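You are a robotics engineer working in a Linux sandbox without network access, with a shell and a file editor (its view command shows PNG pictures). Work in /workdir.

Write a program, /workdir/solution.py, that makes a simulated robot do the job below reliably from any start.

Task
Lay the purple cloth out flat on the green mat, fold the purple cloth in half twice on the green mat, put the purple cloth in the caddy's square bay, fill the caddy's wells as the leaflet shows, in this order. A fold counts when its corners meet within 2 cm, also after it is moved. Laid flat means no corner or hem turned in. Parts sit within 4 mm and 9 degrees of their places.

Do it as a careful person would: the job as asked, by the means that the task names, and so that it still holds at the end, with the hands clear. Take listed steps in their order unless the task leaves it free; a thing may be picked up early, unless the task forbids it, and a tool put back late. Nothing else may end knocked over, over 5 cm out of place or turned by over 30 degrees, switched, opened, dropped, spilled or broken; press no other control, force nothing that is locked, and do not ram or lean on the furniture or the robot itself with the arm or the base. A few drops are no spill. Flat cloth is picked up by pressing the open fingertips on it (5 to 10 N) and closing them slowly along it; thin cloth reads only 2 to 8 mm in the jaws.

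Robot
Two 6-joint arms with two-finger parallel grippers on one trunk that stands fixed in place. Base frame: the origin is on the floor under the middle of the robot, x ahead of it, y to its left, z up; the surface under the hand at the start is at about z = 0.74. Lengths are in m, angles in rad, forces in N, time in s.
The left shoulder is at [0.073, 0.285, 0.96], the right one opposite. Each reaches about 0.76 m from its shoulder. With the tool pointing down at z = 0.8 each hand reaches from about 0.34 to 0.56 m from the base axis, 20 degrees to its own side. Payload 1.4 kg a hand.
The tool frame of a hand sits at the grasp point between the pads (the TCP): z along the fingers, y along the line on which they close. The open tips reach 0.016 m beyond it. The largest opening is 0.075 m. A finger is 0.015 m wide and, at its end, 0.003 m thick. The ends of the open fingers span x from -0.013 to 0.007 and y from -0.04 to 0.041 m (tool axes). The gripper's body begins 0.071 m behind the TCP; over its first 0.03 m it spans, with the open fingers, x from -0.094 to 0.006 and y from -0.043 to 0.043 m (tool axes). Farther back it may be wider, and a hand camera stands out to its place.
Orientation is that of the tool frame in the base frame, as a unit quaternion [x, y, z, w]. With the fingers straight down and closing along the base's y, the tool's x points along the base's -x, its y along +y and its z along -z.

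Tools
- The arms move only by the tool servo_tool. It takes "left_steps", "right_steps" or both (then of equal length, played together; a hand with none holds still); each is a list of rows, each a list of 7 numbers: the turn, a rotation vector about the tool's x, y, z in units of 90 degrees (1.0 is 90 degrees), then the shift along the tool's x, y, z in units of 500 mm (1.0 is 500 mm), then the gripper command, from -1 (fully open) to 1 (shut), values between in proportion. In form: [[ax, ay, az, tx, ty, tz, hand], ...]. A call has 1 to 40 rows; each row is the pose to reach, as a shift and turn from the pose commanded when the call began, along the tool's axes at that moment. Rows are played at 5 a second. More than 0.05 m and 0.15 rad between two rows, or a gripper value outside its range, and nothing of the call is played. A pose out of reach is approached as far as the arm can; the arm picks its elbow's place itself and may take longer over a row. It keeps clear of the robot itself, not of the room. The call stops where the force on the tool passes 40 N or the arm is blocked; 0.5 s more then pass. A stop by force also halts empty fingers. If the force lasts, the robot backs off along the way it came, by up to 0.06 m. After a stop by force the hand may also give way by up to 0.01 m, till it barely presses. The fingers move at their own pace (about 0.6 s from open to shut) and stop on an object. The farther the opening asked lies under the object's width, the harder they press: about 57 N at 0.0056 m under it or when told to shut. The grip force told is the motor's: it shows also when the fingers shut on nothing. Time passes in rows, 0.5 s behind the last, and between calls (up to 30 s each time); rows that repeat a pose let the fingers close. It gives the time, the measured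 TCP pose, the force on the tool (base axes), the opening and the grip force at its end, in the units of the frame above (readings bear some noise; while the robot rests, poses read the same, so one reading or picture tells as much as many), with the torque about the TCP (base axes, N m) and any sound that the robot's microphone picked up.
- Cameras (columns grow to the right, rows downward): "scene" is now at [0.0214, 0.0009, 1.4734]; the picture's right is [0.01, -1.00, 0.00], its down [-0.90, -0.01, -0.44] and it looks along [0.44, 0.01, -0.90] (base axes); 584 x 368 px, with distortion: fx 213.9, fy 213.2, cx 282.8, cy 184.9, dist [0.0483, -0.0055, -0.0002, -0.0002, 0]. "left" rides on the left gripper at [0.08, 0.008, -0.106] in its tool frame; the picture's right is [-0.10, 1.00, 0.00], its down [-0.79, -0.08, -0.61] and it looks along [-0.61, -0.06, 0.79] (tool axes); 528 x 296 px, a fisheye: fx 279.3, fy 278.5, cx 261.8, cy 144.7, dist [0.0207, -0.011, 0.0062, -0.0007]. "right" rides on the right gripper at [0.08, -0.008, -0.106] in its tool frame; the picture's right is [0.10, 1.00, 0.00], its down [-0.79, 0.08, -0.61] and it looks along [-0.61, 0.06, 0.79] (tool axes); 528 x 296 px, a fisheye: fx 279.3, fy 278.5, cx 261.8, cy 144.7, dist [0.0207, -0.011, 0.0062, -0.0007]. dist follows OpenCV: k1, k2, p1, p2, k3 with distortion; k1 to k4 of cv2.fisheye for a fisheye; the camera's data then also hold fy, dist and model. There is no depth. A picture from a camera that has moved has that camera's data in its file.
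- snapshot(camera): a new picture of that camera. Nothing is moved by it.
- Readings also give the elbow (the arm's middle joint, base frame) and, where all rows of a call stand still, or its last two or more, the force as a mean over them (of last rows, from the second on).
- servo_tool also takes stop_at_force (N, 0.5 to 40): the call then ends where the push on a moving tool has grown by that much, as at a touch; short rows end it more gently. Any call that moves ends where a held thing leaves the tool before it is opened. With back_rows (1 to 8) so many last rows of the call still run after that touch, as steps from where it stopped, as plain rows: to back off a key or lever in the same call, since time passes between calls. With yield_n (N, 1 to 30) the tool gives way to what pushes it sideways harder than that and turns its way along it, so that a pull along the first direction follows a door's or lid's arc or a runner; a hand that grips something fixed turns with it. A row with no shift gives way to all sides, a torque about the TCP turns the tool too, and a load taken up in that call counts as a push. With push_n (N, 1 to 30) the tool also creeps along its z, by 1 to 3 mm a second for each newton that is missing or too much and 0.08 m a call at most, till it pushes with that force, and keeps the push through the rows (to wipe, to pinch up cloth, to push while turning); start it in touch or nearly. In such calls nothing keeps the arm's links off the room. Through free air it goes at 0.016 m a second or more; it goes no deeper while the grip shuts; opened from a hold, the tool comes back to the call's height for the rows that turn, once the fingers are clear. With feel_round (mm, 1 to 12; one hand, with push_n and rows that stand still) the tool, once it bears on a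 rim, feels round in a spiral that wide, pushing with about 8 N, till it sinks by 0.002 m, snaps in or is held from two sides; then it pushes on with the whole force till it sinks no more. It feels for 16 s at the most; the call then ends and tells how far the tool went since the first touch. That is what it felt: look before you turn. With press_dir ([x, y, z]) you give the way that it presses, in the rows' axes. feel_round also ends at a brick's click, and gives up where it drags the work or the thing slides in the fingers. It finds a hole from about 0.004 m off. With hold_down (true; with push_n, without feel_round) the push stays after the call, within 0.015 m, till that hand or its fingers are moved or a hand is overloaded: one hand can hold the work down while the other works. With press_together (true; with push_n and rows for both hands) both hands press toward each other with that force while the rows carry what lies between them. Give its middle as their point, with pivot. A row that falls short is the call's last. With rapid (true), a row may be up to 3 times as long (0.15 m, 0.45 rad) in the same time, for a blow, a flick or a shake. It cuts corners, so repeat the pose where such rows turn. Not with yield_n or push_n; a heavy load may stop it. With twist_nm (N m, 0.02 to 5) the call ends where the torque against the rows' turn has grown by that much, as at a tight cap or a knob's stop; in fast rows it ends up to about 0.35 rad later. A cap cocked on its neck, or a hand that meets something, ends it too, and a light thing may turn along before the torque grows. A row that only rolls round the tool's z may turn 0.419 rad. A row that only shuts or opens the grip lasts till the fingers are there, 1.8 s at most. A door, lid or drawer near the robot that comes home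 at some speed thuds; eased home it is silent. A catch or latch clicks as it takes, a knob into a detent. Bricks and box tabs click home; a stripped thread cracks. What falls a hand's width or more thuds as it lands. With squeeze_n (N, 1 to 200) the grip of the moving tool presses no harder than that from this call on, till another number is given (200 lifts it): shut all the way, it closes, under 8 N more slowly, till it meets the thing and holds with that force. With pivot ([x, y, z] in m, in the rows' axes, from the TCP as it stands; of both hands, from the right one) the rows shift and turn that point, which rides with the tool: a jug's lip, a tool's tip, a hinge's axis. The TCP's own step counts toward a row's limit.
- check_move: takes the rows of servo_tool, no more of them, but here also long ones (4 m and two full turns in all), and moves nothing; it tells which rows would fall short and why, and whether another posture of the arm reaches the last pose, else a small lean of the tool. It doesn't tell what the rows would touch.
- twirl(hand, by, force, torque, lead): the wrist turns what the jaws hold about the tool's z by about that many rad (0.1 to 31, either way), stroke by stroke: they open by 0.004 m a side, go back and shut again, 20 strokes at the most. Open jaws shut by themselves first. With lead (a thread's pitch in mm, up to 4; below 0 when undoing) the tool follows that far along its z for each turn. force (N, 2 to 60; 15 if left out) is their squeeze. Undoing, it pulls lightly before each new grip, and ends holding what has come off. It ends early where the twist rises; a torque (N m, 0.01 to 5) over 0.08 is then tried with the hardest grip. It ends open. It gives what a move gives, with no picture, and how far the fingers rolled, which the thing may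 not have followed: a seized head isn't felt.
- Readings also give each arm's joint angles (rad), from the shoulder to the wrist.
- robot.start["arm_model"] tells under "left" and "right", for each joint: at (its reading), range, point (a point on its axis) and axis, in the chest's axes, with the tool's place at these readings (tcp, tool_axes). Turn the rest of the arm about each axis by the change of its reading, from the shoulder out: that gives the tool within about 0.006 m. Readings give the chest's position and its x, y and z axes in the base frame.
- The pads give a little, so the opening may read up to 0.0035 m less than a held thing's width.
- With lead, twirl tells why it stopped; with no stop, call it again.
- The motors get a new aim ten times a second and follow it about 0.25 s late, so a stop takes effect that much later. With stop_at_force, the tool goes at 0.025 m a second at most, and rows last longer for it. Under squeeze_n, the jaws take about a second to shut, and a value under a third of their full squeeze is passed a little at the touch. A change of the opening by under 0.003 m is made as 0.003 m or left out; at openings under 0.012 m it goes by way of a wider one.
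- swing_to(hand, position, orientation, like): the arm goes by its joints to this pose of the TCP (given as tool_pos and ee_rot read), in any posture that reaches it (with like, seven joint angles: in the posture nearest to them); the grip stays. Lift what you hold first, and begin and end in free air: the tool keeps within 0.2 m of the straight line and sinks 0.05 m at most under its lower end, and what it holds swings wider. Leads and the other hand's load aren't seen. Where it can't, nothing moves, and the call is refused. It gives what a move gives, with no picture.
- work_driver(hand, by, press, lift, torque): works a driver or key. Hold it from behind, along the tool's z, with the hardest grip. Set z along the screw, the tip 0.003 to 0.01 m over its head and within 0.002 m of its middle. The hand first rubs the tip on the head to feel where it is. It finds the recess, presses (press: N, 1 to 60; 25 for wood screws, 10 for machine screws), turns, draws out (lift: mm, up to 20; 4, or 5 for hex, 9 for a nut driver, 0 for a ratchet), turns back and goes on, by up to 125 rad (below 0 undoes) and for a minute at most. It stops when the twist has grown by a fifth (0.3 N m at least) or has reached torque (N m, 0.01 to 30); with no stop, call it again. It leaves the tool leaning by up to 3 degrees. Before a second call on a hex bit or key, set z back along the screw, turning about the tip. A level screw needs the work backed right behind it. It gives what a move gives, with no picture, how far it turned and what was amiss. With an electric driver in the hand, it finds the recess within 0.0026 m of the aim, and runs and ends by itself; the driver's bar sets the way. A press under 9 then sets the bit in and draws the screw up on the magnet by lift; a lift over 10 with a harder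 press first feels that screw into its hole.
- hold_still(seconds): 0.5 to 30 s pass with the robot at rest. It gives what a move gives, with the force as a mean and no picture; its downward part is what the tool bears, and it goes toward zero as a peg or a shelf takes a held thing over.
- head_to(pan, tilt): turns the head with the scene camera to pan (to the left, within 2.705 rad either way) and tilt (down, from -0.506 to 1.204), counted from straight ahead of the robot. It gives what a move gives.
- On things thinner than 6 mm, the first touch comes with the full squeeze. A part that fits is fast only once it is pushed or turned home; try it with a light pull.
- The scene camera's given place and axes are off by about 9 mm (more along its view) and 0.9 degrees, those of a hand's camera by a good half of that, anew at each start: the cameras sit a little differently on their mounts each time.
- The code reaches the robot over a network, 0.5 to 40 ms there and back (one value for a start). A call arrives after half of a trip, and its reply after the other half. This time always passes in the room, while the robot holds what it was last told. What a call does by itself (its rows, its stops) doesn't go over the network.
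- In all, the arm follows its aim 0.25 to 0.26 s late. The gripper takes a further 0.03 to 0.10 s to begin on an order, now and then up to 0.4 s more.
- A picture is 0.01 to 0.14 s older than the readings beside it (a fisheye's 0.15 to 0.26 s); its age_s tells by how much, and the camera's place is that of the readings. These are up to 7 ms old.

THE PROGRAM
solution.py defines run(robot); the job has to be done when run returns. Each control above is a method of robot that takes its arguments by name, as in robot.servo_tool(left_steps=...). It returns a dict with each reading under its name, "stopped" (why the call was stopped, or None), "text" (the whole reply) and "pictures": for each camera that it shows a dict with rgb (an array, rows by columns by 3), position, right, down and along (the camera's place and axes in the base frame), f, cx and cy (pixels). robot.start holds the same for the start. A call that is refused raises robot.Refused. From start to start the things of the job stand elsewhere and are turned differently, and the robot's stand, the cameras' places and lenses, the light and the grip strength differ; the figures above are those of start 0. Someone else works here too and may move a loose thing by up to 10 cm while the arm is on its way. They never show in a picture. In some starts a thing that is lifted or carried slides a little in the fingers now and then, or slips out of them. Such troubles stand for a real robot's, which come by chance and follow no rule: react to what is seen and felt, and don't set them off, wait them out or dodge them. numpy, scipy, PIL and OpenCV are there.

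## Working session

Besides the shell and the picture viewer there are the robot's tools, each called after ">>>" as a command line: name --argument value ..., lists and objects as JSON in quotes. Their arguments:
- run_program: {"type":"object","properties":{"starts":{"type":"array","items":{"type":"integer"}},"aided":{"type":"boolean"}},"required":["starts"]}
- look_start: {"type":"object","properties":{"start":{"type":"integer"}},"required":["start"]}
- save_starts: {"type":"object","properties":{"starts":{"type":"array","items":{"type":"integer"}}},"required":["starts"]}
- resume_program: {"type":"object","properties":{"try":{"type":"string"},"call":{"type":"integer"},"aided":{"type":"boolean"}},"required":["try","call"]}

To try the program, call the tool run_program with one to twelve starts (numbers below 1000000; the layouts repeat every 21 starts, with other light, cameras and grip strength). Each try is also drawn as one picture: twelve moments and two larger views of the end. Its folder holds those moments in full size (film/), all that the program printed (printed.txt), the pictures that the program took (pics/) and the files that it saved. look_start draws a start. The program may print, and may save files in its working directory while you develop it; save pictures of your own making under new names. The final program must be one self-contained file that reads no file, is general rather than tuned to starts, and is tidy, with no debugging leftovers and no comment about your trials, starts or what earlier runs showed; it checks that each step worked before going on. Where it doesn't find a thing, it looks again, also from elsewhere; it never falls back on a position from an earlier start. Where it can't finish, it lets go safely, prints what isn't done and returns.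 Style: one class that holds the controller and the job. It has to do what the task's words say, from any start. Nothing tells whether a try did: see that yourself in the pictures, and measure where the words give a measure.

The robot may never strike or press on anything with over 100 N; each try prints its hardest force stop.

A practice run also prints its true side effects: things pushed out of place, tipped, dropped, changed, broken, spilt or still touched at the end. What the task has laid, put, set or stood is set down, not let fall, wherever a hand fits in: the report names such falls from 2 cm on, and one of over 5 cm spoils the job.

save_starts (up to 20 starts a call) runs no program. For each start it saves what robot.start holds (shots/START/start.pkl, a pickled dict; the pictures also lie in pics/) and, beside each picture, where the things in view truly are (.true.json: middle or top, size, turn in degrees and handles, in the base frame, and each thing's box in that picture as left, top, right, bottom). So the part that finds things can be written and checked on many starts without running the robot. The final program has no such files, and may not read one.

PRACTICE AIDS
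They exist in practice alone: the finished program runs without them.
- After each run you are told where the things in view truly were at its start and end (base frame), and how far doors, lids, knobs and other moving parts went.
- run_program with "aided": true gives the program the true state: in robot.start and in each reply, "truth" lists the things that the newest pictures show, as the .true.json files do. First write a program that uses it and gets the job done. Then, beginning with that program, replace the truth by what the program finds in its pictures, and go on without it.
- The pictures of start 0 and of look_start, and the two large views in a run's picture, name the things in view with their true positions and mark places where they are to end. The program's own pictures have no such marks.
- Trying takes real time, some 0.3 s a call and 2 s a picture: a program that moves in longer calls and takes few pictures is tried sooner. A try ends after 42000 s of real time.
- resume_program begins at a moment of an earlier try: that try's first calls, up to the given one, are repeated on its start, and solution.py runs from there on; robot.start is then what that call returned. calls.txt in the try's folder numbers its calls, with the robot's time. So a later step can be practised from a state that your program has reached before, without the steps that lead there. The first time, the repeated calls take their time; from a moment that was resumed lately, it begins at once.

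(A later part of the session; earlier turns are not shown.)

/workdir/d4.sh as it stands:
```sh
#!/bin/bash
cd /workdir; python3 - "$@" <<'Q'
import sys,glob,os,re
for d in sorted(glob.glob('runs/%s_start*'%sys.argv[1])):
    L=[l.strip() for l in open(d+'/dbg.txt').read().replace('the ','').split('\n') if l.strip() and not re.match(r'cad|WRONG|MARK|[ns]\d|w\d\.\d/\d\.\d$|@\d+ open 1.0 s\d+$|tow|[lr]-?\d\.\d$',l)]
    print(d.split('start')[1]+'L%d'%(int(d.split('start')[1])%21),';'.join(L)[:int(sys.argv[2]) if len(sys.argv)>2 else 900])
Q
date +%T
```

>>> run_program --starts '[358,359,361,365,367,368,370,371,372,373,374,377]' --aided true

```text
start 358: the program ran to its end; ended at 314 s after 198 calls; force stops 0; side effects: none; picture: runs/211_start358/film.png
truly, at the start (base frame, m): purple cloth middle [0.424, -0.208, 0.749], its own corners [[0.522, -0.254, 0.762], [0.242, -0.185, 0.766], [0.299, -0.187, 0.748], [0.587, -0.154, 0.743]], 43% lying open; green mat top [0.443, 0.086, 0.741], turned -84.0 degrees; caddy's square bay top [0.526, -0.386, 0.745], turned -84.0 degrees; wax tin middle [0.265, -0.42, 0.76], turned 27.0 degrees; chrome paste tin middle [0.364, -0.424, 0.76], turned 151.0 degrees; alloy polish bottle middle [0.278, -0.541, 0.782], turned 158.0 degrees; touch-up paint bottle middle [0.348, -0.5, 0.77], turned -160.0 degrees; visor spray bottle middle [0.312, -0.651, 0.785], turned 32.0 degrees; saddle soap bottle middle [0.374, -0.335, 0.78], turned 28.0 degrees; spoke brush middle [0.405, -0.608, 0.777], turned 71.0 degrees; caddy middle [0.532, -0.446, 0.755], turned -84.0 degrees
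truly, at the end (base frame, m):

start 359: the program ran to its end; ended at 383 s after 255 calls; force stops 0; side effects: none; picture: runs/211_start359/film.png
truly, at the start (base frame, m): purple cloth middle [0.501, 0.01, 0.749], its own corners [[0.594, -0.045, 0.762], [0.322, 0.05, 0.766], [0.378, 0.042, 0.748], [0.668, 0.048, 0.743]], 43% lying open; green mat top [0.548, 0.301, 0.741], turned -89.0 degrees; caddy's square bay top [0.585, -0.177, 0.745], turned -89.0 degrees; wax tin middle [0.412, -0.128, 0.76], turned -57.0 degrees; chrome paste tin middle [0.372, -0.392, 0.76], turned -126.0 degrees; alloy polish bottle middle [0.427, -0.319, 0.782], turned -61.0 degrees; touch-up paint bottle middle [0.361, -0.295, 0.77], turned 110.0 degrees; visor spray bottle middle [0.364, -0.221, 0.785], turned -42.0 degrees; saddle soap bottle middle [0.31, -0.083, 0.78], turned 64.0 degrees; spoke brush middle [0.422, -0.212, 0.777], turned 42.0 degrees; caddy middle [0.586, -0.238, 0.755], turned -89.0 degrees
truly, at the end (base frame, m):

start 361: the program ran to its end; ended at 338 s after 215 calls; force stops 0; side effects: none; picture: runs/211_start361/film.png
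truly, at the start (base frame, m): purple cloth middle [0.485, 0.067, 0.749], its own corners [[0.561, -0.01, 0.762], [0.322, 0.151, 0.766], [0.375, 0.129, 0.748], [0.656, 0.061, 0.743]], 43% lying open; green mat top [0.604, 0.336, 0.741], turned -104.0 degrees; caddy's square bay top [0.519, -0.136, 0.745], turned -104.0 degrees; wax tin middle [0.35, -0.135, 0.76], turned 37.0 degrees; chrome paste tin middle [0.296, -0.302, 0.76], turned -45.0 degrees; alloy polish bottle middle [0.336, -0.237, 0.782], turned -118.0 degrees; touch-up paint bottle middle [0.283, -0.121, 0.77], turned 80.0 degrees; visor spray bottle middle [0.225, -0.309, 0.785], turned 80.0 degrees; saddle soap bottle middle [0.289, -0.025, 0.78], turned -131.0 degrees; spoke brush middle [0.202, -0.25, 0.777], turned 137.0 degrees; caddy middle [0.504, -0.195, 0.755], turned -104.0 degrees
truly, at the end (base frame, m):

start 365: the program ran to its end; ended at 321 s after 209 calls; force stops 0; side effects: none; picture: runs/211_start365/film.png
truly, at the start (base frame, m): purple cloth middle [0.429, 0.107, 0.749], its own corners [[0.517, 0.046, 0.762], [0.253, 0.159, 0.766], [0.308, 0.148, 0.748], [0.598, 0.133, 0.743]], 43% lying open; green mat top [0.495, 0.394, 0.741], turned -93.0 degrees; caddy's square bay top [0.5, -0.085, 0.745], turned -93.0 degrees; wax tin middle [0.306, -0.125, 0.76], turned 164.0 degrees; chrome paste tin middle [0.352, -0.001, 0.76], turned 111.0 degrees; alloy polish bottle middle [0.244, -0.031, 0.782], turned 36.0 degrees; touch-up paint bottle middle [0.243, -0.194, 0.77], turned -21.0 degrees; visor spray bottle middle [0.348, -0.193, 0.785], turned 21.0 degrees; saddle soap bottle middle [0.261, -0.256, 0.78], turned -136.0 degrees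; spoke brush middle [0.338, -0.313, 0.777], turned -81.0 degrees; caddy middle [0.496, -0.146, 0.755], turned -93.0 degrees
truly, at the end (base frame, m):

start 367: the program ran to its end; ended at 332 s after 213 calls; force stops 0; side effects: none; picture: runs/211_start367/film.png
truly, at the start (base frame, m): purple cloth middle [0.482, 0.069, 0.749], its own corners [[0.571, 0.008, 0.762], [0.306, 0.12, 0.766], [0.362, 0.109, 0.748], [0.652, 0.096, 0.743]], 43% lying open; green mat top [0.548, 0.356, 0.741], turned -93.0 degrees; caddy's square bay top [0.554, -0.123, 0.745], turned -93.0 degrees; wax tin middle [0.314, -0.125, 0.76], turned -27.0 degrees; chrome paste tin middle [0.35, -0.248, 0.76], turned -39.0 degrees; alloy polish bottle middle [0.312, -0.05, 0.782], turned 32.0 degrees; touch-up paint bottle middle [0.354, -0.328, 0.77], turned 153.0 degrees; visor spray bottle middle [0.404, -0.327, 0.785], turned -62.0 degrees; saddle soap bottle middle [0.417, -0.05, 0.78], turned 150.0 degrees; spoke brush middle [0.394, -0.154, 0.777], turned 117.0 degrees; caddy middle [0.551, -0.184, 0.755], turned -93.0 degrees; polishing kit leaflet middle [0.779, -0.16, 0.873], turned -96.0 degrees
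truly, at the end (base frame, m):

start 368: the program ran to its end; ended at 310 s after 204 calls; force stops 0; side effects: none; picture: runs/211_start368/film.png
truly, at the start (base frame, m): purple cloth middle [0.531, -0.209, 0.749], its own corners [[0.628, -0.255, 0.762], [0.349, -0.187, 0.766], [0.405, -0.189, 0.748], [0.693, -0.155, 0.743]], 43% lying open; green mat top [0.549, 0.085, 0.741], turned -83.0 degrees; caddy's square bay top [0.633, -0.387, 0.745], turned -83.0 degrees; wax tin middle [0.412, -0.489, 0.76], turned 68.0 degrees; chrome paste tin middle [0.462, -0.358, 0.76], turned -9.0 degrees; alloy polish bottle middle [0.499, -0.573, 0.782], turned 27.0 degrees; touch-up paint bottle middle [0.444, -0.639, 0.77], turned 32.0 degrees; visor spray bottle middle [0.435, -0.583, 0.785], turned -165.0 degrees; saddle soap bottle middle [0.396, -0.343, 0.78], turned -105.0 degrees; spoke brush middle [0.495, -0.501, 0.777], turned 171.0 degrees
truly, at the end (base frame, m):

start 370: the program ran to its end; ended at 303 s after 192 calls; force stops 0; side effects: none; picture: runs/211_start370/film.png
truly, at the start (base frame, m): purple cloth middle [0.466, -0.228, 0.749], its own corners [[0.565, -0.271, 0.762], [0.284, -0.21, 0.766], [0.341, -0.211, 0.748], [0.628, -0.17, 0.744]], 42% lying open; green mat top [0.499, 0.062, 0.741], turned -82.0 degrees; caddy's square bay top [0.593, -0.408, 0.745], turned -82.0 degrees; wax tin middle [0.367, -0.499, 0.76], turned 136.0 degrees; chrome paste tin middle [0.439, -0.627, 0.76], turned 69.0 degrees; alloy polish bottle middle [0.345, -0.366, 0.782], turned -81.0 degrees; touch-up paint bottle middle [0.451, -0.516, 0.77], turned -21.0 degrees; visor spray bottle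 middle [0.41, -0.563, 0.785], turned -87.0 degrees; saddle soap bottle middle [0.43, -0.404, 0.78], turned 171.0 degrees; spoke brush middle [0.334, -0.569, 0.777], turned 102.0 degrees; caddy middle [0.601, -0.469, 0.755], turned -82.0 degrees
truly, at the end (base frame, m):

start 371: the program ran to its end; ended at 311 s after 207 calls; force stops 0; side effects: none; picture: runs/211_start371/film.png
truly, at the start (base frame, m): purple cloth middle [0.511, 0.047, 0.749], its own corners [[0.604, -0.008, 0.762], [0.332, 0.086, 0.766], [0.388, 0.079, 0.748], [0.678, 0.085, 0.743]], 43% lying open; green mat top [0.557, 0.338, 0.741], turned -89.0 degrees; caddy's square bay top [0.596, -0.14, 0.745], turned -89.0 degrees; wax tin middle [0.418, -0.08, 0.76], turned -17.0 degrees; chrome paste tin middle [0.442, -0.241, 0.76], turned 85.0 degrees; alloy polish bottle middle [0.447, -0.323, 0.782], turned -72.0 degrees; touch-up paint bottle middle [0.341, -0.212, 0.77], turned 87.0 degrees; visor spray bottle middle [0.353, -0.359, 0.785], turned 80.0 degrees; saddle soap bottle middle [0.401, -0.165, 0.78], turned -20.0 degrees; spoke brush middle [0.331, -0.023, 0.777], turned 53.0 degrees
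truly, at the end (base frame, m):

start 372: the program ran to its end; ended at 335 s after 219 calls; force stops 0; side effects: none; picture: runs/211_start372/film.png
truly, at the start (base frame, m): purple cloth middle [0.52, 0.054, 0.749], its own corners [[0.604, -0.013, 0.762], [0.348, 0.118, 0.766], [0.402, 0.103, 0.748], [0.69, 0.069, 0.743]], 43% lying open; green mat top [0.606, 0.336, 0.741], turned -97.0 degrees; caddy's square bay top [0.577, -0.143, 0.745], turned -97.0 degrees; wax tin middle [0.334, -0.17, 0.76], turned -175.0 degrees; chrome paste tin middle [0.393, -0.343, 0.76], turned -31.0 degrees; alloy polish bottle middle [0.401, -0.262, 0.782], turned 119.0 degrees; touch-up paint bottle middle [0.326, -0.303, 0.77], turned -99.0 degrees; visor spray bottle middle [0.313, -0.243, 0.785], turned 140.0 degrees; saddle soap bottle middle [0.358, -0.074, 0.78], turned 42.0 degrees; spoke brush middle [0.417, -0.145, 0.777], turned -44.0 degrees; caddy middle [0.57, -0.203, 0.755], turned -97.0 degrees
truly, at the end (base frame, m):

start 373: the program ran to its end; ended at 320 s after 210 calls; force stops 0; side effects: none; picture: runs/211_start373/film.png
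truly, at the start (base frame, m): purple cloth middle [0.491, -0.181, 0.749], its own corners [[0.589, -0.226, 0.762], [0.309, -0.16, 0.766], [0.366, -0.162, 0.748], [0.654, -0.126, 0.743]], 43% lying open; green mat top [0.507, 0.113, 0.741], turned -83.0 degrees; caddy's square bay top [0.595, -0.359, 0.745], turned -83.0 degrees; wax tin middle [0.443, -0.525, 0.76], turned 32.0 degrees; chrome paste tin middle [0.366, -0.461, 0.76], turned -83.0 degrees; alloy polish bottle middle [0.317, -0.226, 0.782], turned -176.0 degrees; touch-up paint bottle middle [0.447, -0.423, 0.77], turned -144.0 degrees; visor spray bottle middle [0.449, -0.604, 0.785], turned -143.0 degrees; saddle soap bottle middle [0.365, -0.397, 0.78], turned 143.0 degrees; spoke brush middle [0.441, -0.335, 0.777], turned 30.0 degrees
truly, at the end (base frame, m):

start 374: the program ran to its end; ended at 338 s after 215 calls; force stops 0; side effects: none; picture: runs/211_start374/film.png
truly, at the start (base frame, m): purple cloth middle [0.489, 0.094, 0.749], its own corners [[0.573, 0.027, 0.762], [0.317, 0.157, 0.766], [0.371, 0.142, 0.748], [0.659, 0.109, 0.743]], 43% lying open; green mat top [0.574, 0.376, 0.741], turned -97.0 degrees; caddy's square bay top [0.547, -0.103, 0.745], turned -97.0 degrees; wax tin middle [0.394, -0.046, 0.76], turned 115.0 degrees; chrome paste tin middle [0.305, -0.215, 0.76], turned 105.0 degrees; alloy polish bottle middle [0.362, -0.145, 0.782], turned 16.0 degrees; touch-up paint bottle middle [0.297, -0.124, 0.77], turned 53.0 degrees; visor spray bottle middle [0.376, -0.301, 0.785], turned -156.0 degrees; saddle soap bottle middle [0.306, -0.041, 0.78], turned -69.0 degrees; spoke brush middle [0.387, -0.24, 0.777], turned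 -69.0 degrees; caddy middle [0.54, -0.163, 0.755], turned -97.0 degrees
truly, at the end (base frame, m):

start 377: the program ran to its end; ended at 298 s after 201 calls; force stops 0; side effects: none; picture: runs/211_start377/film.png
truly, at the start (base frame, m): purple cloth middle [0.516, -0.191, 0.749], its own corners [[0.617, -0.229, 0.762], [0.333, -0.183, 0.766], [0.389, -0.181, 0.748], [0.674, -0.124, 0.743]], 43% lying open; green mat top [0.511, 0.104, 0.741], turned -79.0 degrees; caddy's square bay top [0.631, -0.36, 0.745], turned -79.0 degrees; wax tin middle [0.493, -0.434, 0.76], turned -71.0 degrees; chrome paste tin middle [0.487, -0.528, 0.76], turned -114.0 degrees; alloy polish bottle middle [0.471, -0.35, 0.782], turned 72.0 degrees; touch-up paint bottle middle [0.429, -0.458, 0.77], turned 133.0 degrees; visor spray bottle middle [0.402, -0.535, 0.785], turned 51.0 degrees; saddle soap bottle middle [0.359, -0.311, 0.78], turned 93.0 degrees; spoke brush middle [0.479, -0.603, 0.777], turned 114.0 degrees
truly, at the end (base frame, m):
```

```bash
cd /workdir; ./d4.sh 211 | sed 's/nov.;//g'
```

```text
358L1 @80 open 0.99 s285;hem1/-0 l in8 true11 e-3 r in11 true5 e1;@113 A-14/11 B-2/5;w6.2;@146 A-2/7 B1/5 D6/-1 M11;w7.6;b -1/-1 0/0 -3/-2;t -3/-2 -1/-3 -1/-5;@193 A-7/5 B-1/4 D1/-8 M15;C(-82 73) 0.779
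359L2 w3.5/16.8;a corner of cloth was missed or bunched up;w2.7/17.9;a corner of cloth was missed or bunched up;@123 open 0.99 s290;hem-2/-2 l in13 true9 e-2 r in10 true1 e4;@156 A-3/11 B-4/5;w5.9;@194 A6/13 B-4/6 D4/-3 M16;w8.2;b -1/-1 0/-1 -2/-1;t -2/0 0/-2 -1/2;@250 A3/11 B-5/3 D0/-4 M15;C(-68 68) 0.782
361L4 @78 open 0.99 s286;hem-2/-2 l in11 true9 e-6 r in11 true1 e4;@115 A-8/20 B1/10;w6.2;@152 A-5/-2 B0/12 D4/7 M15;w9.9;b -3/-2 1/0 -8/-6;t -8/0 0/-4 -9/-4;@210 A-15/-4 B0/9 D-12/-3 M20;C(-73 63) 0.78
365L8 @77 open 0.99 s289;hem-1/-1 l in11 true10 e-5 r in9 true1 e4;@112 A8/12 B-3/8;w8.1;@150 A13/10 B-3/8 D9/9 M16;w8.8;b -1/1 0/1 -1/-1;t -12/-13 0/-1 -10/-11;@204 A-1/-2 B-3/8 D-2/-2 M10;C(-70 72) 0.778
367L10 @77 open 0.99 s292;hem-2/-1 l in12 true7 e-4 r in10 true0 e4;@112 A2/11 B-2/6;w8.1;@149 A3/4 B-3/8 D7/7 M10;w8.1;b -1/-1 0/0 -4/-6;t -5/-4 1/0 -1/-5;@208 A-3/-1 B-1/7 D4/-4 M12;C(-73 69) 0.779
368L11 @76 open 0.99 s293;hem-2/-0 l in11 true13 e-2 r in11 true-0 e0;@111 A-7/14 B2/13;w7.9;@145 A-5/3 B2/13 D5/4 M13;w7.6;b -1/-1 0/0 -2/-3;t -6/-1 1/1 -4/-3;@199 A-12/1 B3/14 D-2/-2 M20;C(-71 68) 0.778
370L13 hem-1/-1 l in10 true6 e-3 r in11 true-1 e3;@108 A-1/13 B-2/8;w6.7;@138 A2/2 B4/8 D6/0 M9;w7.0;b -1/-1 0/0 -4/-2;t -6/-9 -3/-9 -4/-12;@187 A-5/-6 B1/1 D-2/-13 M14;C(-79 73) 0.782
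371L14 @76 open 0.99 s293;hem-3/-2 l in12 true8 e-3 r in10 true0 e1;@110 A2/13 B2/11;w4.7;@147 A6/7 B10/13 D7/2 M16;w7.0;b -2/-1 0/0 -2/-3;t -7/-9 0/-3 -2/-11;@202 A-2/-2 B10/11 D3/-11 M23;C(-85 68) 0.788
372L15 hem-3/-3 l in13 true7 e-5 r in11 true3 e0;@117 A3/10 B-1/6;w8.0;@156 A6/11 B2/5 D5/-7 M18;w7.3;b 0/-1 0/-1 0/0;t -1/1 0/-6 -2/-4;@214 A6/10 B3/-3 D3/-11 M21;C(-76 72) 0.793
373L16 hem-1/-1 l in10 true7 e-4 r in11 true5 e0;@113 A-3/10 B-3/6;w6.9;@153 A-5/2 B-1/3 D7/-6 M14;w9.0;b 0/-1 0/0 -4/-2;t 3/4 1/-2 3/-2;@205 A-1/5 B1/1 D6/-10 M17;C(-57 80) 0.786
374L17 @79 open 0.99 s290;hem-1/-2 l in13 true11 e-4 r in9 true-2 e1;@113 A1/13 B-2/9;w8.0;@152 A6/1 B-3/5 D4/-10 M17;w8.8;b 0/0 0/0 -1/-2;t -2/-11 3/-10 -2/-17;@210 A4/-11 B0/-5 D2/-28 M28;C(-88 69) 0.781
377L20 hem-1/-2 l in10 true11 e-2 r in11 true-0 e2;@115 A-2/14 B-1/10;w8.4;@146 A1/1 B0/6 D5/-2 M9;w8.4;b 0/0 0/0 -2/-1;t 4/-3 -1/-8 3/-9;@196 A5/-1 B0/-1 D6/-10 M12;C(-68 84) 0.781
09:22:28
```

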